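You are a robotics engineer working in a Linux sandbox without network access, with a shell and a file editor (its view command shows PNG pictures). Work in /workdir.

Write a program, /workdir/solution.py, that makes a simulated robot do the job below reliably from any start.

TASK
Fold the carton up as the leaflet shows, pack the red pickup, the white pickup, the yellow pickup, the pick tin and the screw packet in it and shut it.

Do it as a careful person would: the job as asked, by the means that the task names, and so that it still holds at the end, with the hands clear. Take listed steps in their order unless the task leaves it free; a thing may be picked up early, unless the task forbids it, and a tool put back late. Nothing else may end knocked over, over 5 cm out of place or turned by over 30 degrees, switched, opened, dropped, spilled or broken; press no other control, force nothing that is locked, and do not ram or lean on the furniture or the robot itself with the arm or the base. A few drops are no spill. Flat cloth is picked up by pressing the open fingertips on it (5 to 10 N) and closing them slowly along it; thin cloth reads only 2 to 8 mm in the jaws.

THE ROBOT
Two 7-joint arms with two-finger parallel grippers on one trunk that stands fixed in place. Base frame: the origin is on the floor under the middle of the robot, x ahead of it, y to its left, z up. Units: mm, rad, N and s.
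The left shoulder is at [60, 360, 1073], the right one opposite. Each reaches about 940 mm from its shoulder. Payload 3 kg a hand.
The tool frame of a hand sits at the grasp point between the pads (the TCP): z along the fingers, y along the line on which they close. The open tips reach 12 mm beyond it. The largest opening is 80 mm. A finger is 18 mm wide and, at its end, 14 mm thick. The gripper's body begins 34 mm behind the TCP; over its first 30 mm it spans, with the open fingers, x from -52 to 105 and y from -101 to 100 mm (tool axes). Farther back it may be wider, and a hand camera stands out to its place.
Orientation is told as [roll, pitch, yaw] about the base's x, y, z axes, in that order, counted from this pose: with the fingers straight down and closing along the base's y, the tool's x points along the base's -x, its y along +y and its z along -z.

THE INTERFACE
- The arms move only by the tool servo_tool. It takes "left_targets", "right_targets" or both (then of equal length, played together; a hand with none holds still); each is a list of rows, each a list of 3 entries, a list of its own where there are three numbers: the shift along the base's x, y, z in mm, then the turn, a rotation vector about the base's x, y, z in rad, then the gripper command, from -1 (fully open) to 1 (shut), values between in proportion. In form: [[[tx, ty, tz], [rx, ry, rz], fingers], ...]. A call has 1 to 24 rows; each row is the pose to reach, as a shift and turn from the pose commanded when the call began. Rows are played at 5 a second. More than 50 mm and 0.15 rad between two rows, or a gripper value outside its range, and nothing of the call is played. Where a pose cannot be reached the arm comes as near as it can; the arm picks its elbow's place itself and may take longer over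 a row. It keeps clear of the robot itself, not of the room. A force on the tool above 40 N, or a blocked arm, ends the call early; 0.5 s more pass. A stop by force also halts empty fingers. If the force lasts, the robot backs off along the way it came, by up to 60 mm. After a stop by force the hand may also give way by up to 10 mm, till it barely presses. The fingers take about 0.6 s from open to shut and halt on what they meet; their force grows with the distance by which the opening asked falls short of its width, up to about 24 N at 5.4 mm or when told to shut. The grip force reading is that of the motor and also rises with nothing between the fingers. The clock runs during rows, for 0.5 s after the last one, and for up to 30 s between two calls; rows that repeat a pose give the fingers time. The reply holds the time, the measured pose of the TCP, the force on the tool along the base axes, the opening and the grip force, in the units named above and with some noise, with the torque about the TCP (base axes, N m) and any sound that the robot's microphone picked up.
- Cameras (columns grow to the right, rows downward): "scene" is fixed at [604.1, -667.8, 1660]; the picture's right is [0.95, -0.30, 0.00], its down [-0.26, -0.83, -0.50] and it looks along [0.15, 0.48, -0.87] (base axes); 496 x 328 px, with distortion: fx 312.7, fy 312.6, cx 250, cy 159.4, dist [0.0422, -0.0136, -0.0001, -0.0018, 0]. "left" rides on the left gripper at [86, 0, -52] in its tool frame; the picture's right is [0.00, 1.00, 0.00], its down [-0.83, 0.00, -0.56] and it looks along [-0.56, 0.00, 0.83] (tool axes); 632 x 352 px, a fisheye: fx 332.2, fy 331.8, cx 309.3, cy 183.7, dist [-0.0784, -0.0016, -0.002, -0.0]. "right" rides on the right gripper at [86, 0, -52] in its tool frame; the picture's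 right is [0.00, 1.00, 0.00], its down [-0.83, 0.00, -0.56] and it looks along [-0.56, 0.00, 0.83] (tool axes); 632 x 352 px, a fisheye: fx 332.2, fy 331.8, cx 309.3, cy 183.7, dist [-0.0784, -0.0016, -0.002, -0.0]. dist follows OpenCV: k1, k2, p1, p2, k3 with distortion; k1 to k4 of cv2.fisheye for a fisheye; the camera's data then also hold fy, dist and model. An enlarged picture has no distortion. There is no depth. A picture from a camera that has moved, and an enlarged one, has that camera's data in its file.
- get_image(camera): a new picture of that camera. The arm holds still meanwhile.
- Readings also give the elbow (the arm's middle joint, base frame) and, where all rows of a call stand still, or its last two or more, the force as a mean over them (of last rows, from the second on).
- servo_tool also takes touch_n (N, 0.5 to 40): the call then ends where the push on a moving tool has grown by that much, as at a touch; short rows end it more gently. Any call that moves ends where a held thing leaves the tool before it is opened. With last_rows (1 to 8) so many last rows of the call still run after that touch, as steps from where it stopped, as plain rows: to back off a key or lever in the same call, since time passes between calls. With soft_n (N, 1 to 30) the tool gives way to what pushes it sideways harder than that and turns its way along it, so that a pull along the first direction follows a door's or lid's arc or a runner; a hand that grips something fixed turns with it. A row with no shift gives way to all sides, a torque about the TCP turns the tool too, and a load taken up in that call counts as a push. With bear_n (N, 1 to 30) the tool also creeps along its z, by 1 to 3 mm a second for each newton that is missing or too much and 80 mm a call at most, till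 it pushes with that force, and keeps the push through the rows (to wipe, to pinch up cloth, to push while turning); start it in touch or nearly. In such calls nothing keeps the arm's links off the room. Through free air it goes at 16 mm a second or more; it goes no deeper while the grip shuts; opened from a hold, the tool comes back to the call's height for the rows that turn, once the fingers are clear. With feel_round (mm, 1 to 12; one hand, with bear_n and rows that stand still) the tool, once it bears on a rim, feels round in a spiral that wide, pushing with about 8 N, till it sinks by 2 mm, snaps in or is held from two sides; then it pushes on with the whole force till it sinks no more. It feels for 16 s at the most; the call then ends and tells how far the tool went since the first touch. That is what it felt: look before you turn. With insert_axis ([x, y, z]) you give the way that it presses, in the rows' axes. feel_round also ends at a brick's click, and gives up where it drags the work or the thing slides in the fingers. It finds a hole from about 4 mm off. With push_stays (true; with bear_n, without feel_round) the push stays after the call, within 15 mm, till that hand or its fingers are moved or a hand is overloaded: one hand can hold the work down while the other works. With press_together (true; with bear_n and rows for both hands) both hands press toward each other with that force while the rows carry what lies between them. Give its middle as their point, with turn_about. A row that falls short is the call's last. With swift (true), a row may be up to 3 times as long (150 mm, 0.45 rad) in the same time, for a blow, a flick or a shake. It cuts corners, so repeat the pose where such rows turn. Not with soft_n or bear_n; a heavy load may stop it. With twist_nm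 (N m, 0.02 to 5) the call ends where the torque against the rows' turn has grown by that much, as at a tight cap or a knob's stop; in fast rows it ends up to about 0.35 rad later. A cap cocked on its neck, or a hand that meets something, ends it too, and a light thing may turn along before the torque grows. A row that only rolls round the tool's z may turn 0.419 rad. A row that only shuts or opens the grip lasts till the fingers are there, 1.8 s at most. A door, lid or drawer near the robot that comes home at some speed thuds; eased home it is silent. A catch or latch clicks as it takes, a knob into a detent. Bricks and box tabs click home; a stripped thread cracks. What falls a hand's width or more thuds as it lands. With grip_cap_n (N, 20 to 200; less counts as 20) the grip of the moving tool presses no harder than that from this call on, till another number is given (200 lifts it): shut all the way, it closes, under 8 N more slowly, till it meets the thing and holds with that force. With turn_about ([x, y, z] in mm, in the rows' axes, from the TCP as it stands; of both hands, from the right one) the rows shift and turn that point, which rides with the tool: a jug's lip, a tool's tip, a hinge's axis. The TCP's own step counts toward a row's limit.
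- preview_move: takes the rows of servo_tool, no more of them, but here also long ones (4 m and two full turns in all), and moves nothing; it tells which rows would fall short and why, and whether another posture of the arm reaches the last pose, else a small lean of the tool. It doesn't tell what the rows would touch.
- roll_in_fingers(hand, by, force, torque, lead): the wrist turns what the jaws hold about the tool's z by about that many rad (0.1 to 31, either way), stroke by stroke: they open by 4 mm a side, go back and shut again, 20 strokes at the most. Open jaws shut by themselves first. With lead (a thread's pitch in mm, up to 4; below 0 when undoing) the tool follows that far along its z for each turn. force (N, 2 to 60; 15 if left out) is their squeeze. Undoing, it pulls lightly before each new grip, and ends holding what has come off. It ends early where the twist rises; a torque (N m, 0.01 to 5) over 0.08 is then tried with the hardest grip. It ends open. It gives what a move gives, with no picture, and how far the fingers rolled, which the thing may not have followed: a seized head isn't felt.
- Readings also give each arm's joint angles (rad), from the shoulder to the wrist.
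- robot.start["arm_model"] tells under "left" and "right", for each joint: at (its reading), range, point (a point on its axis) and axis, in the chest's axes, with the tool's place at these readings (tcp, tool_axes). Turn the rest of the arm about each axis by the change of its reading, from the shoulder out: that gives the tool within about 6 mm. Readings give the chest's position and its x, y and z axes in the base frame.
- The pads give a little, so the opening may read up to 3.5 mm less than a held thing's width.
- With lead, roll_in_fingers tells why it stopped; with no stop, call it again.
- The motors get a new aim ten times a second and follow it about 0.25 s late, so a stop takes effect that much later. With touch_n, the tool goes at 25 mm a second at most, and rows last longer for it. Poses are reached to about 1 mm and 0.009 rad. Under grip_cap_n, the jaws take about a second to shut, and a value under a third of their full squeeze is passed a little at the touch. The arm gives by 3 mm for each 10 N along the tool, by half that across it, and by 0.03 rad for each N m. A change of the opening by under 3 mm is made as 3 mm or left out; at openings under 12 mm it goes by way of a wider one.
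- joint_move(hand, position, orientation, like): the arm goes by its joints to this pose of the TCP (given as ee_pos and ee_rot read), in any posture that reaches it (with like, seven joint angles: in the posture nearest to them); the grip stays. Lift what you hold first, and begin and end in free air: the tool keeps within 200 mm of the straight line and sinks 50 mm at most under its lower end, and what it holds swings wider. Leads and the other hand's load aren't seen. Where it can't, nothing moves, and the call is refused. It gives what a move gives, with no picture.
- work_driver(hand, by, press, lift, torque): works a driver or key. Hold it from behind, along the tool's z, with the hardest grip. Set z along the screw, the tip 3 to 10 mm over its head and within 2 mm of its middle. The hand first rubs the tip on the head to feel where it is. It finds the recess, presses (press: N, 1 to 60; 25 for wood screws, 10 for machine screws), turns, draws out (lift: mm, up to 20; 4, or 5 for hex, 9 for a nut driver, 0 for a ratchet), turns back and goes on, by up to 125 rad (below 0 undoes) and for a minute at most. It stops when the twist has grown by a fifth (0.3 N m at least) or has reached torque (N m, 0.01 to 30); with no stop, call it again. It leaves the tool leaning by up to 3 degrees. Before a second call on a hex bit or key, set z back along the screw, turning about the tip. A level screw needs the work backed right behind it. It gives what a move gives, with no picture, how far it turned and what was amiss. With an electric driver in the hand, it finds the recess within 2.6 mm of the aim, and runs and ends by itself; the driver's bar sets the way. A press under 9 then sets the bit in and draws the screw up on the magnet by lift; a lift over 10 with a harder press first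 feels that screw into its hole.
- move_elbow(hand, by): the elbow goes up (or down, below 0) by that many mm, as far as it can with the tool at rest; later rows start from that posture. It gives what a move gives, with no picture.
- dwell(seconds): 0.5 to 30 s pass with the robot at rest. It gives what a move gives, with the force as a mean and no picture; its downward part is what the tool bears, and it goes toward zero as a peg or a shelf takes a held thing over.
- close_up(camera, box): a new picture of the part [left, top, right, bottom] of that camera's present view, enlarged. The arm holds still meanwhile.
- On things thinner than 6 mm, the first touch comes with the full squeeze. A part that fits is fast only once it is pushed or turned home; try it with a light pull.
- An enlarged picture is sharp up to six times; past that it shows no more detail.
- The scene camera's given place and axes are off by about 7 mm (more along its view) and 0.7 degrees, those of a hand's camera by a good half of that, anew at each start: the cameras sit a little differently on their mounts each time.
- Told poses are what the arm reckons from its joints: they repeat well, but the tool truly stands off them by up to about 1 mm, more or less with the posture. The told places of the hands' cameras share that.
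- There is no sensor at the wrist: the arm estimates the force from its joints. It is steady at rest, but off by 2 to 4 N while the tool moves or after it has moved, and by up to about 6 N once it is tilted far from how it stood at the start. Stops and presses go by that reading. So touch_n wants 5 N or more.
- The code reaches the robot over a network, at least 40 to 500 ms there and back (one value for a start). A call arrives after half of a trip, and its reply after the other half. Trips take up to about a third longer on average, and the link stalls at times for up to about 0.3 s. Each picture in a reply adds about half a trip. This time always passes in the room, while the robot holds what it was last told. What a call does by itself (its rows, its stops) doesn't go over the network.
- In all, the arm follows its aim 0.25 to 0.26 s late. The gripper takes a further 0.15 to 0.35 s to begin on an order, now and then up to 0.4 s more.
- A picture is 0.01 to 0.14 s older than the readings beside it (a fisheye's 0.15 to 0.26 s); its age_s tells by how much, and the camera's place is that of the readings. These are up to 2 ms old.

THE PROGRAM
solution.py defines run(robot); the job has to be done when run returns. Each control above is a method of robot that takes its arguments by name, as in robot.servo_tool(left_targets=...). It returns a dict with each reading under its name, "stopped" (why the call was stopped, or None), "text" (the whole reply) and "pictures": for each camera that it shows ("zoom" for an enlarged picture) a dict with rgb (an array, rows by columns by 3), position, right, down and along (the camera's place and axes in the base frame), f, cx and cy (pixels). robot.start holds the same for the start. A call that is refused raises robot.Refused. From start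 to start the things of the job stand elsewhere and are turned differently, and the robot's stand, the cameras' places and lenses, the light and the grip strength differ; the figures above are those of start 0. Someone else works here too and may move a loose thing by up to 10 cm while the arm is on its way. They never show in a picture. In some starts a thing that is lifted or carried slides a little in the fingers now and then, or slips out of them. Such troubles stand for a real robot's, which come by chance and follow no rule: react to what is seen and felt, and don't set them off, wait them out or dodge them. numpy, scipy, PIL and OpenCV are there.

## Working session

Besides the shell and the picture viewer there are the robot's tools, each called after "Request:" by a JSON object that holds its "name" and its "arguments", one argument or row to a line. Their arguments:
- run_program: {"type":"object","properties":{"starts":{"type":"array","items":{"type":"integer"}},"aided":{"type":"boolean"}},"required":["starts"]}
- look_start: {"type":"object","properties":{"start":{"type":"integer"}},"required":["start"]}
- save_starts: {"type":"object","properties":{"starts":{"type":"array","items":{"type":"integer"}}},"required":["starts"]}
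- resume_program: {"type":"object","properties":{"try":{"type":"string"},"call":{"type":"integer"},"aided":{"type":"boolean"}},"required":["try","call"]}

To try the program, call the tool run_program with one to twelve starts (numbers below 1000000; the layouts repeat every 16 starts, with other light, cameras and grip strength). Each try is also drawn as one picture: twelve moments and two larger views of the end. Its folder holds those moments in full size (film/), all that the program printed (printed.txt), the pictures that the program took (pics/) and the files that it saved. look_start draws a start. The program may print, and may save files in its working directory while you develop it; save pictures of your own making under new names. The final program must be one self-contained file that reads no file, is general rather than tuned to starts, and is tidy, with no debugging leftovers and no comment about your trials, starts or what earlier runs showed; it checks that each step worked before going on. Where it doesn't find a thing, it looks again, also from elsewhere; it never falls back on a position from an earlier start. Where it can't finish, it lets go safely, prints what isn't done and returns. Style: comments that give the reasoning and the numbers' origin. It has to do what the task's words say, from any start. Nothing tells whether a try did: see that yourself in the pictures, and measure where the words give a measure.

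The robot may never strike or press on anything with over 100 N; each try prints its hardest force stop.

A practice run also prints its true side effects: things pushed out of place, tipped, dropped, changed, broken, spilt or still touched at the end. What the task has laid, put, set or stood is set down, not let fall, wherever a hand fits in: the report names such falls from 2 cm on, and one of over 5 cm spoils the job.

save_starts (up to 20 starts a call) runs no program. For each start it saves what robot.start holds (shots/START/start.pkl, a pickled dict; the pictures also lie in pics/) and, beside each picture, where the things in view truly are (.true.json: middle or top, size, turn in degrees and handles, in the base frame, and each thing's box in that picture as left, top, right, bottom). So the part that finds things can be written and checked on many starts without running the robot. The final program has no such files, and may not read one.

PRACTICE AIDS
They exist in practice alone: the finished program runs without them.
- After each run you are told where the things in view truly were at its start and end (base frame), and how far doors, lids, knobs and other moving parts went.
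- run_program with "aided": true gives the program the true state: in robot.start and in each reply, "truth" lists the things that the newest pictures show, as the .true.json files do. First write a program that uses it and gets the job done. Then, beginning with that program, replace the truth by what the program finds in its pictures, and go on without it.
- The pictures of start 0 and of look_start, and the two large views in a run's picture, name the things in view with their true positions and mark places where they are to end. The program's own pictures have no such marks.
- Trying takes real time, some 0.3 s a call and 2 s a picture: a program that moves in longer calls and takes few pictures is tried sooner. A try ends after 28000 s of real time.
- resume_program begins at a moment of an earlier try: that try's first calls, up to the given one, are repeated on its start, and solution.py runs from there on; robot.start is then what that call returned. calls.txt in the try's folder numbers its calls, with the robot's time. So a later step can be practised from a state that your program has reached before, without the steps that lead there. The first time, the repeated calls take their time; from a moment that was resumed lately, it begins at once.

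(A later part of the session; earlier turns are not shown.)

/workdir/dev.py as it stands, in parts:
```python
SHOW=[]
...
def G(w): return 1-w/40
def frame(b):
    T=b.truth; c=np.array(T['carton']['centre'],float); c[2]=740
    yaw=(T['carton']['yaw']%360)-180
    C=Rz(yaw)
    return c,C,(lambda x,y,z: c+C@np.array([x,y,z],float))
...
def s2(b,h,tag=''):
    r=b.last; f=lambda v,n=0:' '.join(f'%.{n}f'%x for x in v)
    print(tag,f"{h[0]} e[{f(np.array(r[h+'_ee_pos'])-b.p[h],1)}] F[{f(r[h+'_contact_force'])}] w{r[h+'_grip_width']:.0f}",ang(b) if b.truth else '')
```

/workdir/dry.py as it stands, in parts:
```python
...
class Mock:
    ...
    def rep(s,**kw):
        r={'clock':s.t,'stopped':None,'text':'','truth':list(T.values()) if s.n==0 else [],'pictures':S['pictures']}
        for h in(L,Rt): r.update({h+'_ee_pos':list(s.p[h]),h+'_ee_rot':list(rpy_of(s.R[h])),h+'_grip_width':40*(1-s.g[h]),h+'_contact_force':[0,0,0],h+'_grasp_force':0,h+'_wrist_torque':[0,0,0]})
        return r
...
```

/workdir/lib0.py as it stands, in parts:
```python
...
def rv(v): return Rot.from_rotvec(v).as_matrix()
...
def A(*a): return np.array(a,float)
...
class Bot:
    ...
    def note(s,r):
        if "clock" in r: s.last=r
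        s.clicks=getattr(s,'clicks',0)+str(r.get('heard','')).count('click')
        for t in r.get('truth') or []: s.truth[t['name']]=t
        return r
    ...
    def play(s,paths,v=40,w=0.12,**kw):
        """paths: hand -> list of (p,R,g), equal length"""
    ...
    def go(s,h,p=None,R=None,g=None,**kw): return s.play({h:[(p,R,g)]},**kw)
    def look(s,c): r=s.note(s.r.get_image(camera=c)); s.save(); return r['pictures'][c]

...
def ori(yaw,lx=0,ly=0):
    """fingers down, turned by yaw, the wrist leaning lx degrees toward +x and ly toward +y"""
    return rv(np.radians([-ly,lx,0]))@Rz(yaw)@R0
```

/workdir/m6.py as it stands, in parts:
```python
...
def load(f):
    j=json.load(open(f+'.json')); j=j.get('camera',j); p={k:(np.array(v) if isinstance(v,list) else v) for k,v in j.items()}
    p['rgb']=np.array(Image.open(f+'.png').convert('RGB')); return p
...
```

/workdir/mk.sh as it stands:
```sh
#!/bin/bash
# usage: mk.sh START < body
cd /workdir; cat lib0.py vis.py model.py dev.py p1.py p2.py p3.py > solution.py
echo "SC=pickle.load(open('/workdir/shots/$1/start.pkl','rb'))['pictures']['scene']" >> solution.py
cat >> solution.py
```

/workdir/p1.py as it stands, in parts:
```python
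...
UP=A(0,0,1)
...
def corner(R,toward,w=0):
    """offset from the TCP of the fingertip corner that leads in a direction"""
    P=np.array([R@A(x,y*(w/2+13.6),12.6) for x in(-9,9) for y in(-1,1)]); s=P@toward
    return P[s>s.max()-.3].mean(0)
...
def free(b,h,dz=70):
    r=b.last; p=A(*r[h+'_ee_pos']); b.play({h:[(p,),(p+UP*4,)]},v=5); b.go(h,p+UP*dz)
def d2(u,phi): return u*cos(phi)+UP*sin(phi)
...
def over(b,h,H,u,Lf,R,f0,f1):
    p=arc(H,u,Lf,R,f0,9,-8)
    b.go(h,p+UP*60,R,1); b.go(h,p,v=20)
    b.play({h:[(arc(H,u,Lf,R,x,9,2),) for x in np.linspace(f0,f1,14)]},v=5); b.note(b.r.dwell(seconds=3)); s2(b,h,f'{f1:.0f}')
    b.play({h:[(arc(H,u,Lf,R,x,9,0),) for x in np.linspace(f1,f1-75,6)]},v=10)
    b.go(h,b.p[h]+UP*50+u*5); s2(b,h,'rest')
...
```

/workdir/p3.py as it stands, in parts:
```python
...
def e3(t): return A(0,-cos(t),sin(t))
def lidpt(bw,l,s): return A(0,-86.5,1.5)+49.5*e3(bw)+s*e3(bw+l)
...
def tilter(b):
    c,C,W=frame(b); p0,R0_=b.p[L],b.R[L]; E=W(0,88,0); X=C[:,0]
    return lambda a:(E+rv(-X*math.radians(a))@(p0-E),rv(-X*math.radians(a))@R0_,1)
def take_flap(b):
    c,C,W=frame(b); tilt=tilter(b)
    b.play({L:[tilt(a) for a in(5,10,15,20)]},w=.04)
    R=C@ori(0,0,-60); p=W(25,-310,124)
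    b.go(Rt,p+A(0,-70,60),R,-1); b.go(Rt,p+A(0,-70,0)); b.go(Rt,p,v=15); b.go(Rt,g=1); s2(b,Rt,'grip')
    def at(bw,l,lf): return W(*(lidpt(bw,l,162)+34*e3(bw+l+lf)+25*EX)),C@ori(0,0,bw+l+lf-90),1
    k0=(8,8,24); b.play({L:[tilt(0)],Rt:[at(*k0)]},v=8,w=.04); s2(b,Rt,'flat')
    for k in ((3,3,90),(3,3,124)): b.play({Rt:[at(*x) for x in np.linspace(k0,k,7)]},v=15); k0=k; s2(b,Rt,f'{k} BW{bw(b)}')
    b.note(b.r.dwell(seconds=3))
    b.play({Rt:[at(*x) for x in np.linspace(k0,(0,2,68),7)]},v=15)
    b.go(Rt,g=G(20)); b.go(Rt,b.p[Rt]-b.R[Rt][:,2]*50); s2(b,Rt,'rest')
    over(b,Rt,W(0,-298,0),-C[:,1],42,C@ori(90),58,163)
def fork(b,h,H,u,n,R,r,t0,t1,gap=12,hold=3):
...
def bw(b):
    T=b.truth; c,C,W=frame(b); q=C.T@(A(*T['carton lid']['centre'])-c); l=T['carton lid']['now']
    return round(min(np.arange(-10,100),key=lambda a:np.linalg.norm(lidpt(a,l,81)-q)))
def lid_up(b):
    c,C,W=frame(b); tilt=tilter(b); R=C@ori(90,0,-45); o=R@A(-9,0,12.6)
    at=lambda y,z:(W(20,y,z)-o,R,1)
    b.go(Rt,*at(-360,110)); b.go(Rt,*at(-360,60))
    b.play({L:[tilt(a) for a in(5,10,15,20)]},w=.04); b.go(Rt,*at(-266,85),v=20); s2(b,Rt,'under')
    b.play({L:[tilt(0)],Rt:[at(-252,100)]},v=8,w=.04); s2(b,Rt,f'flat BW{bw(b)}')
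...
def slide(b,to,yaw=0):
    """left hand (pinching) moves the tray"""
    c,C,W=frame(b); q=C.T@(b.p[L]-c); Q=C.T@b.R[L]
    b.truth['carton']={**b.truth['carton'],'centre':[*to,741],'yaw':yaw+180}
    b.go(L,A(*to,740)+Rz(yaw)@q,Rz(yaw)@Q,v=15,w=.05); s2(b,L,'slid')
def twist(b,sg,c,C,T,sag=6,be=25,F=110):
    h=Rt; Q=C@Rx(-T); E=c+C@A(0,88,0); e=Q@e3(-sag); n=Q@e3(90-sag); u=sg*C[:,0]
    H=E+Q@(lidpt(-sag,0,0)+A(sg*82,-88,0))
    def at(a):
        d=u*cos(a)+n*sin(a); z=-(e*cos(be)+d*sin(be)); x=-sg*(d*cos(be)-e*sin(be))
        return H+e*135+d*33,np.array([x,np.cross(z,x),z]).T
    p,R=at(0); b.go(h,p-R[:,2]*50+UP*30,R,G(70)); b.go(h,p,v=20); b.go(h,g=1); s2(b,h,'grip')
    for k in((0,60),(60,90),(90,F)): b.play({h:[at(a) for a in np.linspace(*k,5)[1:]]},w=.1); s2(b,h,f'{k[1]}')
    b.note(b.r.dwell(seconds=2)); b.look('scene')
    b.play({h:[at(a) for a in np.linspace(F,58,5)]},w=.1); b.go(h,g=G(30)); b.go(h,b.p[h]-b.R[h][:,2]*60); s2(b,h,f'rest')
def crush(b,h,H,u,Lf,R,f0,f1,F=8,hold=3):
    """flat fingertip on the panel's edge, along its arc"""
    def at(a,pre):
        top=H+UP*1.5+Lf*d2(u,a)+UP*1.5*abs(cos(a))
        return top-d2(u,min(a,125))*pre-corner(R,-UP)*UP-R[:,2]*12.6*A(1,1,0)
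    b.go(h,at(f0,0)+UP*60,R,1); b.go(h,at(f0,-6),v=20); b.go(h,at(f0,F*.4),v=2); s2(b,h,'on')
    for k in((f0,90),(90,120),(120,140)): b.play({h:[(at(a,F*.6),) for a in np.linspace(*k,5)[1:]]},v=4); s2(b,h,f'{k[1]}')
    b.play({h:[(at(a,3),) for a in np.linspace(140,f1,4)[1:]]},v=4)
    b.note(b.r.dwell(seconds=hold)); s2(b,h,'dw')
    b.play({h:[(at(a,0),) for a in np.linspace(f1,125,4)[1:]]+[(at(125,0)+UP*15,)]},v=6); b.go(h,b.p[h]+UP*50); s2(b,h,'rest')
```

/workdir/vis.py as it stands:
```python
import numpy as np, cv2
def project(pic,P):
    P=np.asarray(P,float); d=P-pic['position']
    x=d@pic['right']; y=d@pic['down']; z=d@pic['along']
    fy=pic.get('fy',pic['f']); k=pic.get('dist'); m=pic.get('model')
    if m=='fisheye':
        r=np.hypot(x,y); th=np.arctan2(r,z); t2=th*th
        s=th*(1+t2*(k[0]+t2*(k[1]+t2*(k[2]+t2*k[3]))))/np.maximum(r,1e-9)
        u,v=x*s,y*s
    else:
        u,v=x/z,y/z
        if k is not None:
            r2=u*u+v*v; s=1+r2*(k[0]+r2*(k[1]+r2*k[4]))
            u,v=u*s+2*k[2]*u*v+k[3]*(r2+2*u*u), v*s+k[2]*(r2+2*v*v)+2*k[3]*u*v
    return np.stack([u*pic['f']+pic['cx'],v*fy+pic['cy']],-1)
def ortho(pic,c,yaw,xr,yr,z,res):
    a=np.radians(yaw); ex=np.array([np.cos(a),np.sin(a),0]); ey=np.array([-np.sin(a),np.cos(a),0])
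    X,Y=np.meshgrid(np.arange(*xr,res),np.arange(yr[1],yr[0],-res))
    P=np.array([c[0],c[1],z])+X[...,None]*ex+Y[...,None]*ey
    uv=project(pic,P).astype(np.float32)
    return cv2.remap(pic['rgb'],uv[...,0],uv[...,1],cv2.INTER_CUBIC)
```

Request:
{"name": "resume_program", "arguments": {
  "try": "042_start15",
  "call": 146,
  "aided": true
}}

```text
start 15: the program crashed; ended at 342 s after 16 calls; force stops 0; side effects: px box front is still touched; px box inner is still touched; px screws is still touched; picture: runs/046_start15/film.png
truly, at the start (base frame, mm): carton middle [699.0, -320.0, 741.0], turned 163.0 degrees; red pickup middle [829.0, 22.0, 758.0], turned -86.0 degrees; carton inside top [699.0, -321.0, 743.0], turned 163.0 degrees; white pickup middle [771.0, 15.0, 758.0], turned -95.0 degrees; yellow pickup middle [713.0, 7.0, 758.0], turned -88.0 degrees; pick tin middle [640.0, 54.0, 757.0], turned -80.0 degrees; screw packet middle [639.0, -26.0, 757.0], turned -96.0 degrees; grey t-shirt middle [715.0, 306.0, 781.0], its own corners (two of the hem, then the upper outer ends) [[579.0, 350.0, 742.0], [715.0, 324.0, 741.0], [629.0, 229.0, 743.0], [645.0, 384.0, 741.0]], the middle of its top edge [854.0, 297.0, 749.0], 13% lying open; packing board middle [724.0, 13.0, 744.0], turned -90.0 degrees; carton right back ear middle [560.0, -393.0, 741.0], turned to 0.0 degrees (shut 90.0, open 0.0); carton right side middle [593.0, -287.0, 741.0], turned to 0.0 degrees (shut 90.0, open 0.0); carton right lid wing middle [538.0, -501.0, 741.0], turned to 0.0 degrees (shut 90.0, open 0.0); carton right front ear middle [626.0, -179.0, 741.0], turned to -0.0 degrees (shut 90.0, open 0.0); carton back wall middle [666.0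, -426.0, 741.0], turned to -0.0 degrees (shut 90.0, open 0.0); carton inner wall middle [748.0, -160.0, 741.0], turned to 0.0 degrees (shut 90.0, open 0.0); carton lid middle [635.0, -527.0, 741.0], turned to -0.0 degrees (shut 90.0, open 0.0)
truly, at the end (base frame, mm): carton middle [618.0, -197.0, 779.0], turned 165.0 degrees; red pickup middle [830.0, 22.0, 758.0], turned -86.0 degrees; carton inside top [618.0, -198.0, 781.0], turned 165.0 degrees; white pickup middle [772.0, 15.0, 758.0], turned -95.0 degrees; yellow pickup middle [713.0, 7.0, 758.0], turned -88.0 degrees; pick tin middle [640.0, 54.0, 757.0], turned -80.0 degrees; screw packet middle [642.0, -24.0, 757.0], turned -95.0 degrees; carton inner wall middle [640.0, -116.0, 771.0], turned to 92.4 degrees (shut 90.0, open 0.0); carton front wall middle [641.0, -110.0, 768.0], turned to 89.5 degrees (shut 90.0, open 0.0); carton wall top middle [643.0, -104.0, 792.0], turned to 88.1 degrees (shut 90.0, open 0.0); carton right front ear middle [585.0, -99.0, 770.0], turned to 89.6 degrees (shut 90.0, open 0.0); carton right side middle [538.0, -165.0, 803.0], turned to 90.5 degrees (shut 90.0, open 0.0); carton lid flap middle [542.0, -486.0, 887.0], turned to 0.0 degrees (shut 90.0, open 0.0); carton left lid wing middle [663.0, -423.0, 855.0], turned to 0.0 degrees (shut 90.0, open 0.0); carton left side middle [704.0, -210.0, 801.0], turned to 91.5 degrees (shut 90.0, open 0.0); packing board middle [724.0, 13.0, 744.0], turned -90.0 degrees
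truly, parts that move: carton right back ear turns from 90 (shut) to 0 (open) degrees: 0 at the start, 0 to 93 on the way, 93 at the end; carton right side turns from 90 (shut) to 0 (open) degrees: 0 at the start, 0 to 90.5 on the way, 90.5 at the end; carton right lid wing turns from 90 (shut) to 0 (open) degrees: 0 at the start, -0.2 to 108.2 on the way, 57.3 at the end; carton right front ear turns from 90 (shut) to 0 (open) degrees: -0 at the start, -0 to 89.6 on the way, 89.6 at the end; carton back wall turns from 90 (shut) to 0 (open) degrees: -0 at the start, -0 to -0 on the way, 0 at the end; carton inner wall turns from 90 (shut) to 0 (open) degrees: 0 at the start, 0 to 92.4 on the way, 92.4 at the end; carton lid turns from 90 (shut) to 0 (open) degrees: -0 at the start, -3.3 to -0 on the way, -1.3 at the end; carton front wall turns from 90 (shut) to 0 (open) degrees: 89.5 at the start, 89.5 to 89.5 on the way, 89.5 at the end
state from 042_start15
slid l e[0.4 -0.0 0.4] F[2 1 0] w9  | 615 -205 742 y165 t0
grip r e[-1.1 -0.0 0.0] F[-0 -0 1] w3 L=-2 | 618 -197 780 y165 t23
60 r e[-0.6 0.4 -0.1] F[-2 1 1] w3 RLW=58 | 618 -196 779 y165 t23
90 r e[-1.4 0.6 0.1] F[-2 1 1] w3 RLW=88 | 617 -197 779 y165 t23
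110 r e[-0.8 0.6 -0.2] F[-2 -0 1] w3 RLW=108 | 617 -197 779 y164 t23
rest r e[-0.9 1.3 0.0] F[-0 1 2] w30 L=-1 RLW=57 | 618 -197 779 y165 t23
   note: ['right hand out of reach, approached as far as the arm can: row 9 (row 9: joint 1 at its end (1 is at the shoulder); short by 8.0 mm and 0.087 rad)']
Traceback (most recent call last):
  File "solution.py", line 422, in run
    for sg in(-1,1): twist(b,sg,c,C,25); b.go(Rt,A(560,-520,980))
                     ~~~~~^^^^^^^^^^^^^
  File "solution.py", line 401, in twist
    p,R=at(0); b.go(h,p-R[:,2]*50+UP*30,R,G(70)); b.go(h,p,v=20); b.go(h,g=1); s2(b,h,'grip')
               ~~~~^^^^^^^^^^^^^^^^^^^^^^^^^^^^^
  File "solution.py", line 73, in go
    def go(s,h,p=None,R=None,g=None,**kw): return s.play({h:[(p,R,g)]},**kw)
                                                  ~~~~~~^^^^^^^^^^^^^^^^^^^^
  File "solution.py", line 70, in play
    s.save(); raise SystemError('short')
              ^^^^^^^^^^^^^^^^^^^^^^^^^^
SystemError: short
```

View /workdir/runs/046_start15/film.png

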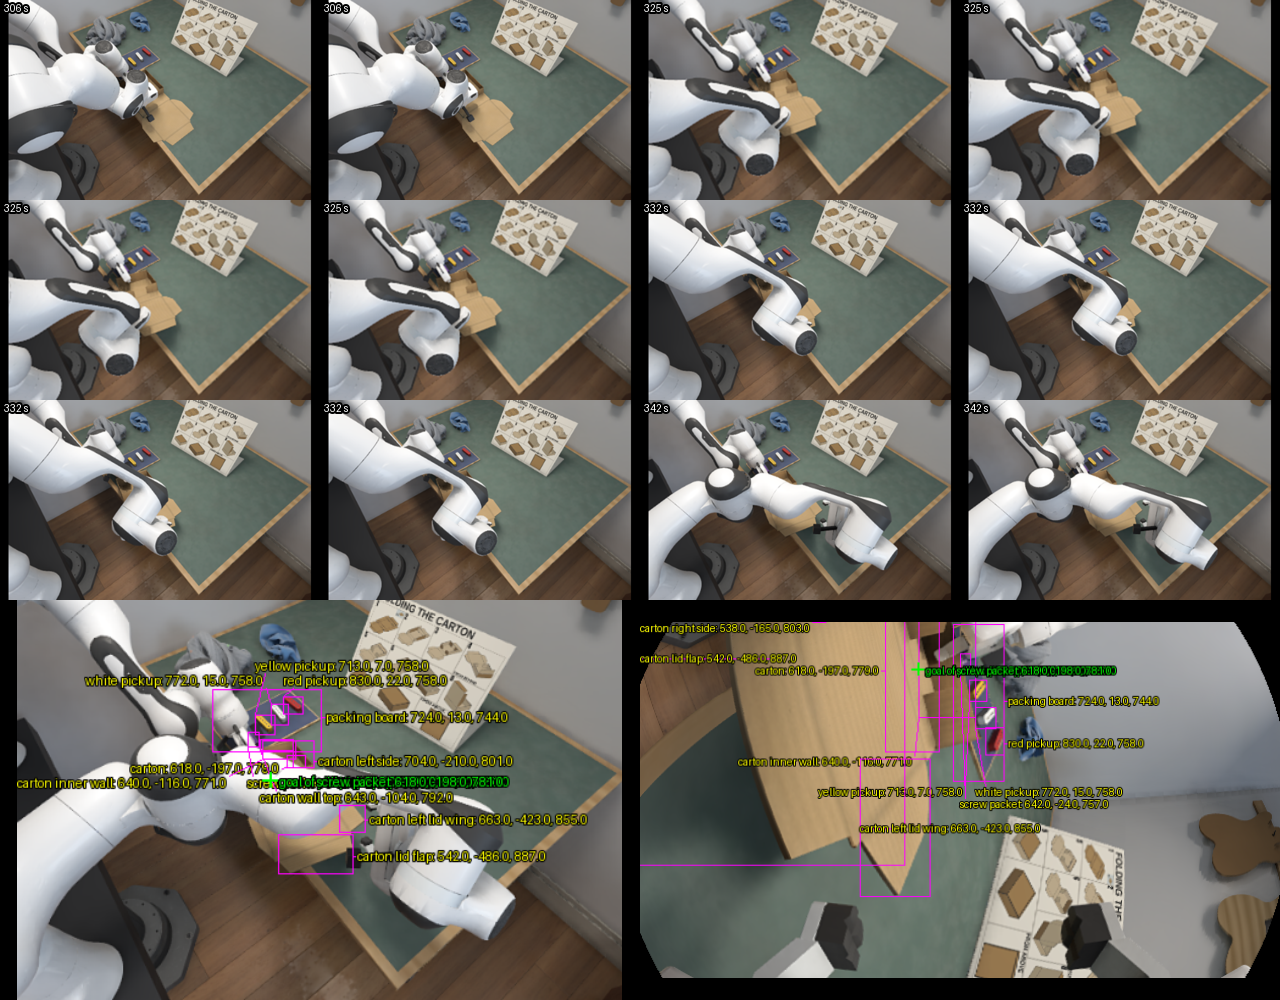

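```bash
cd /workdir; tail -20 runs/046_start15/calls.txt; cat runs/046_start15/pics/*scene.json | head -c 1500; python3 -c "
import pickle
d=pickle.load(open('shots/15/start.pkl','rb')); print(d.keys()); print(d['right_joint angles'] if 'right_joint angles' in d else 0); print(d['arm_model']['right'])"
```

```text
143 299.9 s servo_tool
144 303.6 s dwell
145 306.4 s servo_tool
146 307.6 s servo_tool
147 309.9 s servo_tool
148 312.0 s servo_tool
149 315.3 s servo_tool
150 318.4 s servo_tool
151 319.9 s servo_tool
152 321.6 s servo_tool
153 324.9 s servo_tool
154 327.2 s servo_tool
155 328.7 s servo_tool
156 331.4 s dwell
157 331.6 s get_image
158 335.0 s servo_tool
159 336.3 s servo_tool
160 337.4 s servo_tool
161 339.1 s servo_tool
162 341.8 s servo_tool
{"position": [338.8, -776.0, 1583.4], "right": [0.7859, -0.6184, 0.0], "down": [-0.5008, -0.6365, -0.5866], "along": [0.3627, 0.461, -0.8099], "f": 317.0, "cx": 250.0, "cy": 159.4, "fy": 316.8, "dist": [0.0422, -0.0136, -0.0001, -0.0018, 0], "model": "radial", "age_s": 0.083}dict_keys(['stopped', 'text', 'clock', 'left_ee_pos', 'left_ee_rot', 'left_contact_force', 'left_wrist_torque', 'left_grip_width', 'left_grasp_force', 'left_joint angles', 'left_elbow', 'right_ee_pos', 'right_ee_rot', 'right_contact_force', 'right_wrist_torque', 'right_grip_width', 'right_grasp_force', 'right_joint angles', 'right_elbow', 'chest position', 'chest axes', 'pictures', 'arm_model'])
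[0.082, -0.499, 0.073, 2.749, 0.047, 0.89, 0.119]
{'at': [0.08255, -0.49986, 0.0733, 2.74942, 0.04677, 0.88994, 0.11868], 'range': [[-2.86234, 2.86234], [-1.72788, 1.72788], [-2.86234, 2.86234], [0.10472, 3.03687], [-2.86234, 2.86234], [-0.57596, 3.12414], [-3.64774, 2.07694]], 'point': [[60.0, -360.0, 0.0], [60.0, -360.0, 0.0], [-90.9, -372.5, 277.3], [-19.5, -360.5, 316.8], [328.1, -315.4, 139.6], [328.1, -315.4, 139.6], [415.7, -304.9, 32.7]], 'axis': [[0.0, 0.0, 1.0], [-0.0825, 0.9966, 0.0], [-0.4776, -0.0396, 0.8777], [-0.1463, 0.9886, -0.0351], [0.7724, 0.092, -0.6284], [-0.1172, 0.9931, 0.0013], [0.0012, 0.0015, -1.0]], 'slides': [False, False, False, False, False, False, False], 'tcp': [415.8, -304.7, -67.3], 'tool_axes': [[-1.0, 0.0011, -0.0012], [0.0011, 1.0, 0.0015], [0.0012, 0.0015, -1.0]]}
```

```bash
cd /workdir; cat >> dev.py <<'E'
def sq(b,h,tag=''): print('   q',tag,' '.join('%.2f'%x for x in b.last[h+'_joint angles']))
E
cat >> p3.py <<'E'
def repinch(b,q=A(-50,83.5,44),lean=-10):
    c,C,W=frame(b); b.go(L,g=G(30)); b.go(L,W(*q),C@ori(0,lean),v=10); b.go(L,g=1); s2(b,L,'pinch')
E
sed -i "s/b.go(h,g=1); s2(b,h,'grip')\$/b.go(h,g=1); s2(b,h,'grip'); sq(b,h)/; s/s2(b,h,f'rest')\$/s2(b,h,f'rest'); sq(b,h)/" p3.py
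./mk.sh 15 <<'E'
def run(robot):
    b=Bot(robot); SHOW[:]=['RLW','LLW','LF','L']; sq(b,Rt); sq(b,L)
    b.go(Rt,A(600,-480,950),ori(45,0,-40)); sq(b,Rt)
    repinch(b)
    for sg,to,yaw in((-1,(650,-200),0),(1,(615,-205),-15)):
        slide(b,to,yaw)
        c,C,W=frame(b); tilt=tilter(b)
        b.play({L:[tilt(a) for a in(6,12,18,23)]},w=.04)
        twist(b,sg,c,C,21,2); b.go(Rt,A(620,-540,960)); sq(b,Rt)
        b.play({L:[tilt(a) for a in(18,12,6,0)]},w=.04)
    slide(b,(650,-197),0)
    for sg in(1,-1):
        b.go(Rt,A(650,-420,900),ori(90,0,-5)); b.look(Rt)
        c,C,W=frame(b); a=b.truth['carton %s lid wing'%('left' if sg>0 else 'right')]['now']
        crush(b,Rt,W(sg*82,-205,0),sg*C[:,0],40,C@ori(90),a,160)
    b.look('scene')
E
sed -i "s/h+'_grasp_force':0,/h+'_grasp_force':0,h+'_joint angles':list(s.q[h]),/" dry.py; python3 dry.py 42 146 | head
```

```text
dry ok 60 calls 94 s
```

Request:
{"name": "resume_program", "arguments": {
  "try": "042_start15",
  "call": 146,
  "aided": true
}}

```text
start 15: the program ran to its end; ended at 422 s after 60 calls; force stops 0; side effects: px box front is still touched; px box inner is still touched; picture: runs/047_start15/film.png
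truly, at the start (base frame, mm): carton middle [699.0, -320.0, 741.0], turned 163.0 degrees; red pickup middle [829.0, 22.0, 758.0], turned -86.0 degrees; carton inside top [699.0, -321.0, 743.0], turned 163.0 degrees; white pickup middle [771.0, 15.0, 758.0], turned -95.0 degrees; yellow pickup middle [713.0, 7.0, 758.0], turned -88.0 degrees; pick tin middle [640.0, 54.0, 757.0], turned -80.0 degrees; screw packet middle [639.0, -26.0, 757.0], turned -96.0 degrees; grey t-shirt middle [715.0, 306.0, 781.0], its own corners (two of the hem, then the upper outer ends) [[579.0, 350.0, 742.0], [715.0, 324.0, 741.0], [629.0, 229.0, 743.0], [645.0, 384.0, 741.0]], the middle of its top edge [854.0, 297.0, 749.0], 13% lying open; packing board middle [724.0, 13.0, 744.0], turned -90.0 degrees; carton right back ear middle [560.0, -393.0, 741.0], turned to 0.0 degrees (shut 90.0, open 0.0); carton right side middle [593.0, -287.0, 741.0], turned to 0.0 degrees (shut 90.0, open 0.0); carton right lid wing middle [538.0, -501.0, 741.0], turned to 0.0 degrees (shut 90.0, open 0.0); carton right front ear middle [626.0, -179.0, 741.0], turned to -0.0 degrees (shut 90.0, open 0.0); carton back wall middle [666.0, -426.0, 741.0], turned to -0.0 degrees (shut 90.0, open 0.0); carton inner wall middle [748.0, -160.0, 741.0], turned to 0.0 degrees (shut 90.0, open 0.0); carton lid middle [635.0, -527.0, 741.0], turned to -0.0 degrees (shut 90.0, open 0.0)
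truly, at the end (base frame, mm): carton middle [650.0, -197.0, 742.0], turned -180.0 degrees; red pickup middle [829.0, 22.0, 758.0], turned -86.0 degrees; carton inside top [650.0, -198.0, 743.0], turned -180.0 degrees; white pickup middle [771.0, 15.0, 758.0], turned -95.0 degrees; yellow pickup middle [713.0, 7.0, 758.0], turned -88.0 degrees; pick tin middle [640.0, 54.0, 757.0], turned -80.0 degrees; screw packet middle [639.0, -26.0, 757.0], turned -96.0 degrees; carton right front ear middle [592.0, -113.0, 766.0], turned to 89.6 degrees (shut 90.0, open 0.0); carton wall top middle [650.0, -113.0, 791.0], turned to 87.7 degrees (shut 90.0, open 0.0); carton inner wall middle [650.0, -117.0, 767.0], turned to 92.9 degrees (shut 90.0, open 0.0); carton front wall middle [650.0, -110.0, 766.0], turned to 89.5 degrees (shut 90.0, open 0.0); carton right side middle [563.0, -197.0, 766.0], turned to 90.3 degrees (shut 90.0, open 0.0); carton right lid wing middle [556.0, -417.0, 757.0], turned to 52.0 degrees (shut 90.0, open 0.0); carton lid middle [650.0, -414.0, 742.0], turned to 0.0 degrees (shut 90.0, open 0.0); carton back wall middle [650.0, -308.0, 742.0], turned to 0.0 degrees (shut 90.0, open 0.0); carton left side middle [736.0, -197.0, 766.0], turned to 91.3 degrees (shut 90.0, open 0.0)
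truly, parts that move: carton right back ear turns from 90 (shut) to 0 (open) degrees: 0 at the start, 0 to 93 on the way, 92.8 at the end; carton right side turns from 90 (shut) to 0 (open) degrees: 0 at the start, 0 to 90.5 on the way, 90.3 at the end; carton right lid wing turns from 90 (shut) to 0 (open) degrees: 0 at the start, -0.2 to 109.4 on the way, 52 at the end; carton right front ear turns from 90 (shut) to 0 (open) degrees: -0 at the start, -0 to 89.6 on the way, 89.6 at the end; carton back wall turns from 90 (shut) to 0 (open) degrees: -0 at the start, -0.3 to -0 on the way, 0 at the end; carton inner wall turns from 90 (shut) to 0 (open) degrees: 0 at the start, 0 to 93.2 on the way, 92.9 at the end; carton lid turns from 90 (shut) to 0 (open) degrees: -0 at the start, -1.1 to 0.8 on the way, 0 at the end; carton front wall turns from 90 (shut) to 0 (open) degrees: 89.5 at the start, 89.4 to 89.9 on the way, 89.5 at the end
state from 042_start15
   q  -0.79 0.43 0.80 2.40 -0.37 0.46 -1.28
   q  0.89 0.92 -0.19 1.57 -0.07 0.48 0.85
   q  -1.29 0.53 0.97 2.02 0.26 1.07 -1.27
pinch l e[1.0 0.0 0.3] F[4 1 1] w9  | 640 -197 742 y-180 t0
slid l e[-0.2 0.0 0.3] F[-1 0 2] w9  | 649 -200 741 y-180 t0
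grip r e[-0.7 0.4 -0.0] F[-2 -1 2] w3  | 649 -193 774 y-180 t22
   q  -1.51 0.72 0.96 2.36 0.95 0.87 -1.12
60 r e[-0.5 0.1 -0.0] F[-2 -1 2] w3 RLW=59 | 649 -193 773 y180 t21
90 r e[-1.0 0.4 -0.3] F[0 1 2] w3 RLW=89 | 649 -193 773 y180 t21
110 r e[-0.9 0.4 -0.5] F[-0 -0 3] w3 LF=-1 RLW=109 | 649 -193 773 y180 t21
rest r e[-0.9 0.4 -0.1] F[1 1 1] w30 LF=-1 RLW=58 | 649 -193 774 y-180 t22
   q  -1.32 0.29 0.83 2.31 0.79 1.01 0.11
   q  -1.22 0.51 0.76 1.94 0.59 1.10 0.32
slid l e[0.5 -0.1 0.5] F[1 1 5] w9 LF=-1 RLW=58 | 614 -206 741 y165 t0
grip r e[-0.5 0.0 0.1] F[1 -3 2] w3 LF=-1 RLW=58 | 616 -199 774 y165 t22
   q  -1.03 1.19 0.82 1.35 0.27 1.58 -0.45
60 r e[-0.3 0.2 -0.0] F[1 -0 1] w3 LLW=59 LF=-1 RLW=58 | 616 -198 773 y165 t22
90 r e[-0.7 0.1 0.3] F[2 -2 2] w3 LLW=89 LF=-1 RLW=58 | 616 -198 773 y165 t22
110 r e[-0.5 -0.1 0.5] F[2 -1 2] w3 LLW=108 LF=-1 RLW=58 | 615 -198 774 y165 t21
rest r e[-0.3 0.6 -0.2] F[-3 1 1] w30 LLW=58 LF=-1 RLW=58 | 616 -198 774 y165 t22
   q  -1.28 0.94 1.04 1.70 0.04 1.24 -1.25
   q  -1.40 0.88 1.09 1.74 0.06 1.31 -1.27
slid l e[0.7 -0.0 0.7] F[-0 0 4] w9 LLW=58 LF=-1 RLW=58 | 650 -197 742 y180 t0
on r e[1.0 0.2 2.1] F[1 2 3] w0 LLW=56 LF=-1 RLW=58 | 649 -197 741 y180 t0
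90 r e[1.0 0.1 3.1] F[3 -2 5] w0 LLW=77 LF=-1 RLW=58 | 649 -197 742 y180 t0
120 r e[0.9 0.4 5.7] F[1 1 12] w0 LLW=102 LF=-1 RLW=58 | 649 -197 742 y180 t0
140 r e[-0.5 0.5 8.1] F[-6 -1 19] w0 LLW=121 LF=-1 RLW=58 | 649 -197 742 y180 t0
dw r e[-0.9 1.6 1.0] F[-4 3 5] w0 LLW=161 LF=-1 RLW=58 | 652 -197 742 y-179 t0
rest r e[-1.0 0.5 -0.7] F[-3 1 -0] w0 LLW=92 LF=-1 RLW=58 | 650 -197 742 y-180 t0
on r e[-1.0 0.4 0.8] F[-5 0 5] w0 LLW=92 LF=-1 RLW=53 | 651 -196 742 y-179 t0
90 r e[-0.8 0.6 -0.5] F[-1 2 1] w0 LLW=92 RLW=52 | 650 -197 742 y-180 t0
120 r e[-1.2 0.5 -0.8] F[0 -0 1] w0 LLW=92 RLW=52 | 650 -197 742 y-180 t0
140 r e[-0.8 0.6 -0.3] F[-0 1 -1] w0 LLW=92 RLW=52 | 650 -197 742 y-180 t0
dw r e[-0.6 0.7 -0.0] F[-1 0 -1] w0 LLW=92 RLW=52 | 650 -197 742 y-180 t0
rest r e[-1.0 0.6 -0.4] F[-1 -0 -2] w0 LLW=92 RLW=52 | 650 -197 742 y-180 t0
```

```bash
cd /workdir
python3 - <<'E'
s=open('p3.py').read()
i=s.index('def crush'); j=s.index('def repinch')
s=s[:i]+'''def crush(b,h,H,u,Lf,R0_,f0,f1,hold=3):
    """flat fingertip on the panel's edge, along its arc"""
    def at(a,pre):
        R=rv(np.cross(UP,u)*math.radians(np.interp(a,[55,115],[30,0])))@R0_
        return H+UP*1.5+(Lf-pre)*d2(u,a)+UP*np.interp(a,[90,160],[0,1.5])+d2(u,a-90)*np.interp(a,[120,160],[2,0])-R[:,2]*12.6,R
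    p,R=at(f0,-6); b.go(h,p+UP*60,R,1); b.go(h,p,v=20); b.go(h,*at(f0,2),v=2); s2(b,h,'on')
    for k in((f0,90),(90,120),(120,f1)): b.play({h:[at(a,np.interp(a,[f0,f0+12,110,140],[2,5,5,2])) for a in np.linspace(*k,6)[1:]]},v=4); s2(b,h,f'{k[1]}')
    b.note(b.r.dwell(seconds=hold)); s2(b,h,'dw')
    b.play({h:[at(a,0) for a in np.linspace(f1,125,4)[1:]]+[(at(125,0)[0]+UP*15,)]},v=6); b.go(h,b.p[h]+UP*50); s2(b,h,'rest')
'''+s[j:]
s=s.replace("    over(b,Rt,W(0,-298,0),-C[:,1],42,C@ori(90),58,163)","    crush(b,Rt,W(0,-298,0),-C[:,1],42,C@ori(0),66,165)")
s+='''def steady(b,F=10):
    c,C,W=frame(b); R=C@ori(-90,0,28); p=W(-10,88,52.5)-R@A(-3,0,12.6)
    b.go(L,g=G(30)); b.go(L,b.p[L]+UP*45); b.go(L,p+UP*30,R,-1); b.go(L,p+UP*5,v=15); b.go(L,p-UP*F*.6,v=2); s2(b,L,'steady')
def shut(b):
    c,C,W=frame(b)
    def at(a,l,s=140):
        R=C@ori(90,0,np.interp(a+l,[100,170],[-45,-12])); n=C@e3(a+l+90)
        return W(*lidpt(a,l,s))-n*1.5-corner(R,n)*A(1,1,1),R,1
    for k in((35,8),(55,8),(75,10),(88,14),(90,28),(90,38),(90,45),(90,52)):
        b.go(Rt,*at(*k),v=8); s2(b,Rt,f'{k} BW{bw(b)}')
    b.look('scene'); free(b,L,30); b.go(L,b.p[L]+A(-50,150,80))
    for k in((90,60),(90,68),(89,75),(89,81),(90,86),(90,90),(90,92)):
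        b.go(Rt,*at(*k),v=3); s2(b,Rt,f'{k} BW{bw(b)} {b.last.get("heard")}')
    b.look(L); b.note(b.r.dwell(seconds=2))
    b.go(Rt,b.p[Rt]+UP*15,v=2); s2(b,Rt,f'up BW{bw(b)} {b.last.get("heard")}'); b.go(Rt,b.p[Rt]+UP*100,v=10); s2(b,Rt,f'up BW{bw(b)}')
'''
open('p3.py','w').write(s)
E
tail -32 runs/047_start15/calls.txt | head -12
./mk.sh 15 <<'E'
def run(robot):
    b=Bot(robot); SHOW[:]=['RLW','LLW','LF','L']
    for sg in(1,-1):
        b.go(Rt,A(650,-420,900),ori(90,0,-5)); b.look(Rt)
        c,C,W=frame(b); a=b.truth['carton %s lid wing'%('left' if sg>0 else 'right')]['now']
        crush(b,Rt,W(sg*82,-205,0),sg*C[:,0],40,C@ori(90),a,160)
    take_flap(b); sq(b,Rt); b.look('scene')
    lid_up(b); steady(b); shut(b); b.look('scene')
E
python3 dry.py 47 178 | head
```

```text
175 364.8 s get_image
176 368.2 s servo_tool
177 369.7 s servo_tool
178 370.8 s servo_tool
179 371.9 s servo_tool
180 375.0 s servo_tool
181 377.1 s servo_tool
182 379.6 s servo_tool
183 379.7 s get_image
184 381.1 s servo_tool
185 382.5 s servo_tool
186 384.2 s servo_tool
dry ok 78 calls 124 scall 18: reseed right
```

Request:
{"name": "resume_program", "arguments": {
  "try": "047_start15",
  "call": 182,
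  "aided": true
}}

```text
start 15: the program crashed; ended at 383 s after 3 calls; force stops 0; side effects: px box front is still touched; px box inner is still touched; picture: runs/048_start15/film.png
truly, at the start (base frame, mm): carton middle [699.0, -320.0, 741.0], turned 163.0 degrees; red pickup middle [829.0, 22.0, 758.0], turned -86.0 degrees; carton inside top [699.0, -321.0, 743.0], turned 163.0 degrees; white pickup middle [771.0, 15.0, 758.0], turned -95.0 degrees; yellow pickup middle [713.0, 7.0, 758.0], turned -88.0 degrees; pick tin middle [640.0, 54.0, 757.0], turned -80.0 degrees; screw packet middle [639.0, -26.0, 757.0], turned -96.0 degrees; grey t-shirt middle [715.0, 306.0, 781.0], its own corners (two of the hem, then the upper outer ends) [[579.0, 350.0, 742.0], [715.0, 324.0, 741.0], [629.0, 229.0, 743.0], [645.0, 384.0, 741.0]], the middle of its top edge [854.0, 297.0, 749.0], 13% lying open; packing board middle [724.0, 13.0, 744.0], turned -90.0 degrees; carton right back ear middle [560.0, -393.0, 741.0], turned to 0.0 degrees (shut 90.0, open 0.0); carton right side middle [593.0, -287.0, 741.0], turned to 0.0 degrees (shut 90.0, open 0.0); carton right lid wing middle [538.0, -501.0, 741.0], turned to 0.0 degrees (shut 90.0, open 0.0); carton right front ear middle [626.0, -179.0, 741.0], turned to -0.0 degrees (shut 90.0, open 0.0); carton back wall middle [666.0, -426.0, 741.0], turned to -0.0 degrees (shut 90.0, open 0.0); carton inner wall middle [748.0, -160.0, 741.0], turned to 0.0 degrees (shut 90.0, open 0.0); carton lid middle [635.0, -527.0, 741.0], turned to -0.0 degrees (shut 90.0, open 0.0)
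truly, at the end (base frame, mm): carton middle [650.0, -196.0, 742.0], turned -180.0 degrees; red pickup middle [829.0, 22.0, 758.0], turned -86.0 degrees; white pickup middle [771.0, 15.0, 758.0], turned -95.0 degrees; yellow pickup middle [713.0, 7.0, 758.0], turned -88.0 degrees; pick tin middle [640.0, 54.0, 757.0], turned -80.0 degrees; screw packet middle [639.0, -26.0, 757.0], turned -96.0 degrees; carton right front ear middle [593.0, -113.0, 766.0], turned to 89.6 degrees (shut 90.0, open 0.0); carton wall top middle [650.0, -112.0, 791.0], turned to 87.7 degrees (shut 90.0, open 0.0); carton inner wall middle [650.0, -116.0, 767.0], turned to 92.9 degrees (shut 90.0, open 0.0); carton front wall middle [650.0, -109.0, 766.0], turned to 89.5 degrees (shut 90.0, open 0.0); carton right side middle [563.0, -196.0, 766.0], turned to 90.4 degrees (shut 90.0, open 0.0); carton left lid wing middle [742.0, -416.0, 758.0], turned to 57.9 degrees (shut 90.0, open 0.0); carton lid middle [650.0, -413.0, 742.0], turned to 0.1 degrees (shut 90.0, open 0.0); carton left back ear middle [708.0, -278.0, 765.0], turned to 92.9 degrees (shut 90.0, open 0.0); carton left side middle [736.0, -196.0, 766.0], turned to 91.4 degrees (shut 90.0, open 0.0); carton right back ear middle [591.0, -278.0, 766.0], turned to 92.9 degrees (shut 90.0, open 0.0)
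truly, parts that move: carton right back ear turns from 90 (shut) to 0 (open) degrees: 0 at the start, 0 to 93 on the way, 92.9 at the end; carton right side turns from 90 (shut) to 0 (open) degrees: 0 at the start, 0 to 90.5 on the way, 90.4 at the end; carton right lid wing turns from 90 (shut) to 0 (open) degrees: 0 at the start, -0.2 to 109.4 on the way, 57.7 at the end; carton right front ear turns from 90 (shut) to 0 (open) degrees: -0 at the start, -0 to 89.6 on the way, 89.6 at the end; carton back wall turns from 90 (shut) to 0 (open) degrees: -0 at the start, -0 to -0 on the way, 0 at the end; carton inner wall turns from 90 (shut) to 0 (open) degrees: 0 at the start, 0 to 93.2 on the way, 92.9 at the end; carton lid turns from 90 (shut) to 0 (open) degrees: -0 at the start, -1.1 to 0.8 on the way, 0.1 at the end; carton front wall turns from 90 (shut) to 0 (open) degrees: 89.5 at the start, 89.4 to 89.9 on the way, 89.5 at the end
state from 047_start15
   note: ['right hand out of reach, approached as far as the arm can: row 5 (row 5: the arm is stretched; short by 4.0 mm and 0.017 rad)']
Traceback (most recent call last):
  File "solution.py", line 438, in run
    crush(b,Rt,W(sg*82,-205,0),sg*C[:,0],40,C@ori(90),a,160)
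    ~~~~~^^^^^^^^^^^^^^^^^^^^^^^^^^^^^^^^^^^^^^^^^^^^^^^^^^^
  File "solution.py", line 411, in crush
    p,R=at(f0,-6); b.go(h,p+UP*60,R,1); b.go(h,p,v=20); b.go(h,*at(f0,2),v=2); s2(b,h,'on')
                   ~~~~^^^^^^^^^^^^^^^
  File "solution.py", line 73, in go
    def go(s,h,p=None,R=None,g=None,**kw): return s.play({h:[(p,R,g)]},**kw)
                                                  ~~~~~~^^^^^^^^^^^^^^^^^^^^
  File "solution.py", line 70, in play
    s.save(); raise SystemError('short')
              ^^^^^^^^^^^^^^^^^^^^^^^^^^
SystemError: short
```

```bash
cd /workdir; ./mk.sh 15 <<'E'
def run(robot):
    b=Bot(robot); SHOW[:]=['RLW','LLW','LF','L']
    for sg,to,yaw in((1,(615,-205),-15),(-1,(650,-197),0)):
        slide(b,to,yaw)
        b.go(Rt,A(620,-420,900),ori(90,0,-5)); b.look(Rt)
        c,C,W=frame(b); a=b.truth['carton %s lid wing'%('left' if sg>0 else 'right')]['now']
        crush(b,Rt,W(sg*82,-205,0),sg*C[:,0],40,C@ori(90),a,160)
    take_flap(b); sq(b,Rt); b.look('scene')
    lid_up(b); steady(b); shut(b); b.look('scene')
E
python3 dry.py 47 182 | head
```

```text
dry ok 80 calls 126 s
```

Request:
{"name": "resume_program", "arguments": {
  "try": "047_start15",
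  "call": 182,
  "aided": true
}}

```text
start 15: the program ran to its end; ended at 538 s after 80 calls; force stops 0; side effects: px box flap is still touched; picture: runs/049_start15/film.png
truly, at the start (base frame, mm): carton middle [699.0, -320.0, 741.0], turned 163.0 degrees; red pickup middle [829.0, 22.0, 758.0], turned -86.0 degrees; carton inside top [699.0, -321.0, 743.0], turned 163.0 degrees; white pickup middle [771.0, 15.0, 758.0], turned -95.0 degrees; yellow pickup middle [713.0, 7.0, 758.0], turned -88.0 degrees; pick tin middle [640.0, 54.0, 757.0], turned -80.0 degrees; screw packet middle [639.0, -26.0, 757.0], turned -96.0 degrees; grey t-shirt middle [715.0, 306.0, 781.0], its own corners (two of the hem, then the upper outer ends) [[579.0, 350.0, 742.0], [715.0, 324.0, 741.0], [629.0, 229.0, 743.0], [645.0, 384.0, 741.0]], the middle of its top edge [854.0, 297.0, 749.0], 13% lying open; packing board middle [724.0, 13.0, 744.0], turned -90.0 degrees; carton right back ear middle [560.0, -393.0, 741.0], turned to 0.0 degrees (shut 90.0, open 0.0); carton right side middle [593.0, -287.0, 741.0], turned to 0.0 degrees (shut 90.0, open 0.0); carton right lid wing middle [538.0, -501.0, 741.0], turned to 0.0 degrees (shut 90.0, open 0.0); carton right front ear middle [626.0, -179.0, 741.0], turned to -0.0 degrees (shut 90.0, open 0.0); carton back wall middle [666.0, -426.0, 741.0], turned to -0.0 degrees (shut 90.0, open 0.0); carton inner wall middle [748.0, -160.0, 741.0], turned to 0.0 degrees (shut 90.0, open 0.0); carton lid middle [635.0, -527.0, 741.0], turned to -0.0 degrees (shut 90.0, open 0.0)
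truly, at the end (base frame, mm): carton middle [639.0, -89.0, 847.0], turned -179.0 degrees; red pickup middle [829.0, 22.0, 758.0], turned -86.0 degrees; carton inside top [639.0, -87.0, 848.0], turned -179.0 degrees; white pickup middle [771.0, 15.0, 758.0], turned -95.0 degrees; yellow pickup middle [713.0, 7.0, 758.0], turned -88.0 degrees; pick tin middle [640.0, 54.0, 757.0], turned -80.0 degrees; screw packet middle [639.0, -25.0, 757.0], turned -96.0 degrees; carton back wall middle [639.0, -54.0, 951.0], turned to 19.0 degrees (shut 90.0, open 0.0); carton right back ear middle [580.0, -45.0, 920.0], turned to 92.6 degrees (shut 90.0, open 0.0); carton left back ear middle [697.0, -45.0, 920.0], turned to 92.6 degrees (shut 90.0, open 0.0); carton right side middle [552.0, -66.0, 841.0], turned to 90.1 degrees (shut 90.0, open 0.0); carton right lid wing middle [550.0, 26.0, 1027.0], turned to 73.1 degrees (shut 90.0, open 0.0); carton left side middle [725.0, -64.0, 841.0], turned to 91.0 degrees (shut 90.0, open 0.0); carton lid middle [638.0, 10.0, 1036.0], turned to 4.5 degrees (shut 90.0, open 0.0); carton inner wall middle [639.0, -85.0, 764.0], turned to 91.8 degrees (shut 90.0, open 0.0); carton front wall middle [639.0, -87.0, 757.0], turned to 89.4 degrees (shut 90.0, open 0.0)
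truly, parts that move: carton right back ear turns from 90 (shut) to 0 (open) degrees: 0 at the start, 0 to 92.9 on the way, 92.6 at the end; carton right side turns from 90 (shut) to 0 (open) degrees: 0 at the start, 0 to 90.4 on the way, 90.1 at the end; carton right lid wing turns from 90 (shut) to 0 (open) degrees: 0 at the start, 0 to 158.2 on the way, 73.1 at the end; carton right front ear turns from 90 (shut) to 0 (open) degrees: -0 at the start, -0 to 90 on the way, 89.6 at the end; carton back wall turns from 90 (shut) to 0 (open) degrees: -0 at the start, -4 to 46.3 on the way, 19 at the end; carton inner wall turns from 90 (shut) to 0 (open) degrees: 0 at the start, 0 to 93.8 on the way, 91.8 at the end; carton lid turns from 90 (shut) to 0 (open) degrees: -0 at the start, -3.3 to 17.4 on the way, 4.5 at the end; carton wall top turns from 90 (shut) to 0 (open) degrees: 87.7 at the start, 86.2 to 87.7 on the way, 87.3 at the end
 -2] w20 LLW=90 LF=68 RLW=72 | 650 -196 742 y-180 t0
on r e[-0.7 -0.1 0.5] F[-1 -2 3] w0 LLW=90 LF=67 RLW=72 | 650 -196 742 y-180 t0
90 r e[0.1 0.4 2.8] F[-2 -3 6] w0 LLW=90 LF=91 RLW=72 | 650 -196 742 y-180 t0
120 r e[-0.2 0.7 0.9] F[-0 -0 2] w0 LLW=90 LF=120 RLW=72 | 650 -196 742 y-180 t0
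165 r e[-1.0 0.6 0.1] F[-1 -0 4] w0 LLW=90 LF=164 RLW=72 | 650 -197 742 y-180 t0
dw r e[-0.9 0.6 0.1] F[-0 -0 4] w0 LLW=90 LF=164 RLW=72 | 650 -197 742 y-180 t0
rest r e[-0.8 0.8 -0.4] F[-0 1 -1] w0 LLW=90 LF=94 RLW=72 | 650 -197 742 y-180 t0
   q  -0.82 0.58 0.65 2.01 -0.52 0.72 0.16
under r e[-0.4 0.6 -0.6] F[-2 -3 1] w0 LLW=90 LF=94 RLW=72 | 650 -191 770 y180 t19
flat BW24 r e[-0.5 0.3 -0.1] F[-0 -2 -2] w0 LLW=90 L=13 LF=94 RLW=72 | 650 -197 744 y-180 t2
steady l e[1.3 0.0 9.3] F[-1 3 16] w80 LLW=90 L=2 LF=94 RLW=72 | 640 -190 762 y-176 t14
(35, 8) BW41 r e[-0.1 -0.5 0.9] F[-1 -3 2] w0 LLW=90 L=8 LF=94 RLW=72 | 640 -190 762 y-176 t14
(55, 8) BW50 r e[-1.0 0.2 0.2] F[-1 -2 0] w0 LLW=90 L=17 LF=94 RLW=72 | 640 -188 767 y-176 t17
(75, 10) BW80 r e[-0.6 0.6 -0.1] F[-0 -2 0] w0 LLW=90 L=6 LF=94 RLW=72 | 643 -190 801 y-173 t43
(88, 14) BW82 r e[-1.0 0.2 -0.2] F[-0 -1 2] w0 LLW=90 L=6 LF=94 RLW=72 | 643 -149 803 y-176 t46
(90, 28) BW89 r e[-0.5 0.0 -0.7] F[-0 -0 1] w0 LLW=90 L=7 LF=94 RLW=72 | 639 -140 809 y-180 t52
(90, 38) BW89 r e[-0.3 -1.8 1.1] F[1 -4 5] w0 LLW=90 L=7 LF=94 RLW=72 | 639 -140 810 y-180 t53
(90, 45) BW90 r e[-1.0 -0.0 -0.3] F[-2 -2 3] w0 LLW=90 L=7 LF=94 RLW=72 | 639 -144 820 y-180 t66
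(90, 52) BW89 r e[-0.0 -2.2 1.2] F[-1 -7 5] w0 LLW=90 L=7 LF=94 RLW=72 | 639 -142 821 y-180 t67
(90, 60) BW99 None r e[-0.7 -0.5 -0.6] F[-1 -1 2] w0 LLW=90 L=4 LF=94 RLW=72 | 639 -126 830 y-180 t82
(90, 68) BW99 None r e[-0.6 0.5 -0.8] F[0 0 1] w0 LLW=90 L=4 LF=94 RLW=72 | 639 -118 835 y-180 t87
(89, 75) BW99 None r e[-0.8 0.1 -0.7] F[-3 -0 0] w0 LLW=90 L=4 LF=94 RLW=72 | 639 -114 837 y-180 t90
(89, 81) BW99 None r e[-0.5 0.2 -0.6] F[-0 -2 -0] w0 LLW=90 L=4 LF=94 RLW=73 | 639 -91 847 y-180 t104
(90, 86) BW99 None r e[-0.9 0.3 -0.8] F[-1 1 1] w0 LLW=90 L=4 LF=94 RLW=73 | 639 -91 847 y-180 t104
(90, 90) BW99 None r e[-0.6 -0.1 -0.7] F[-1 -0 2] w0 LLW=90 L=4 LF=94 RLW=73 | 639 -91 847 y-180 t104
(90, 92) BW99 None r e[-1.6 0.4 -0.5] F[-2 -1 2] w0 LLW=90 L=4 LF=94 RLW=73 | 639 -89 847 y-179 t105
up BW99 None r e[-0.8 -0.2 -0.8] F[0 -1 -2] w0 LLW=90 L=4 LF=94 RLW=73 | 639 -89 847 y-179 t105
up BW99 r e[-1.0 0.4 -0.4] F[0 1 -1] w0 LLW=90 L=4 LF=94 RLW=73 | 639 -89 847 y-179 t105
```

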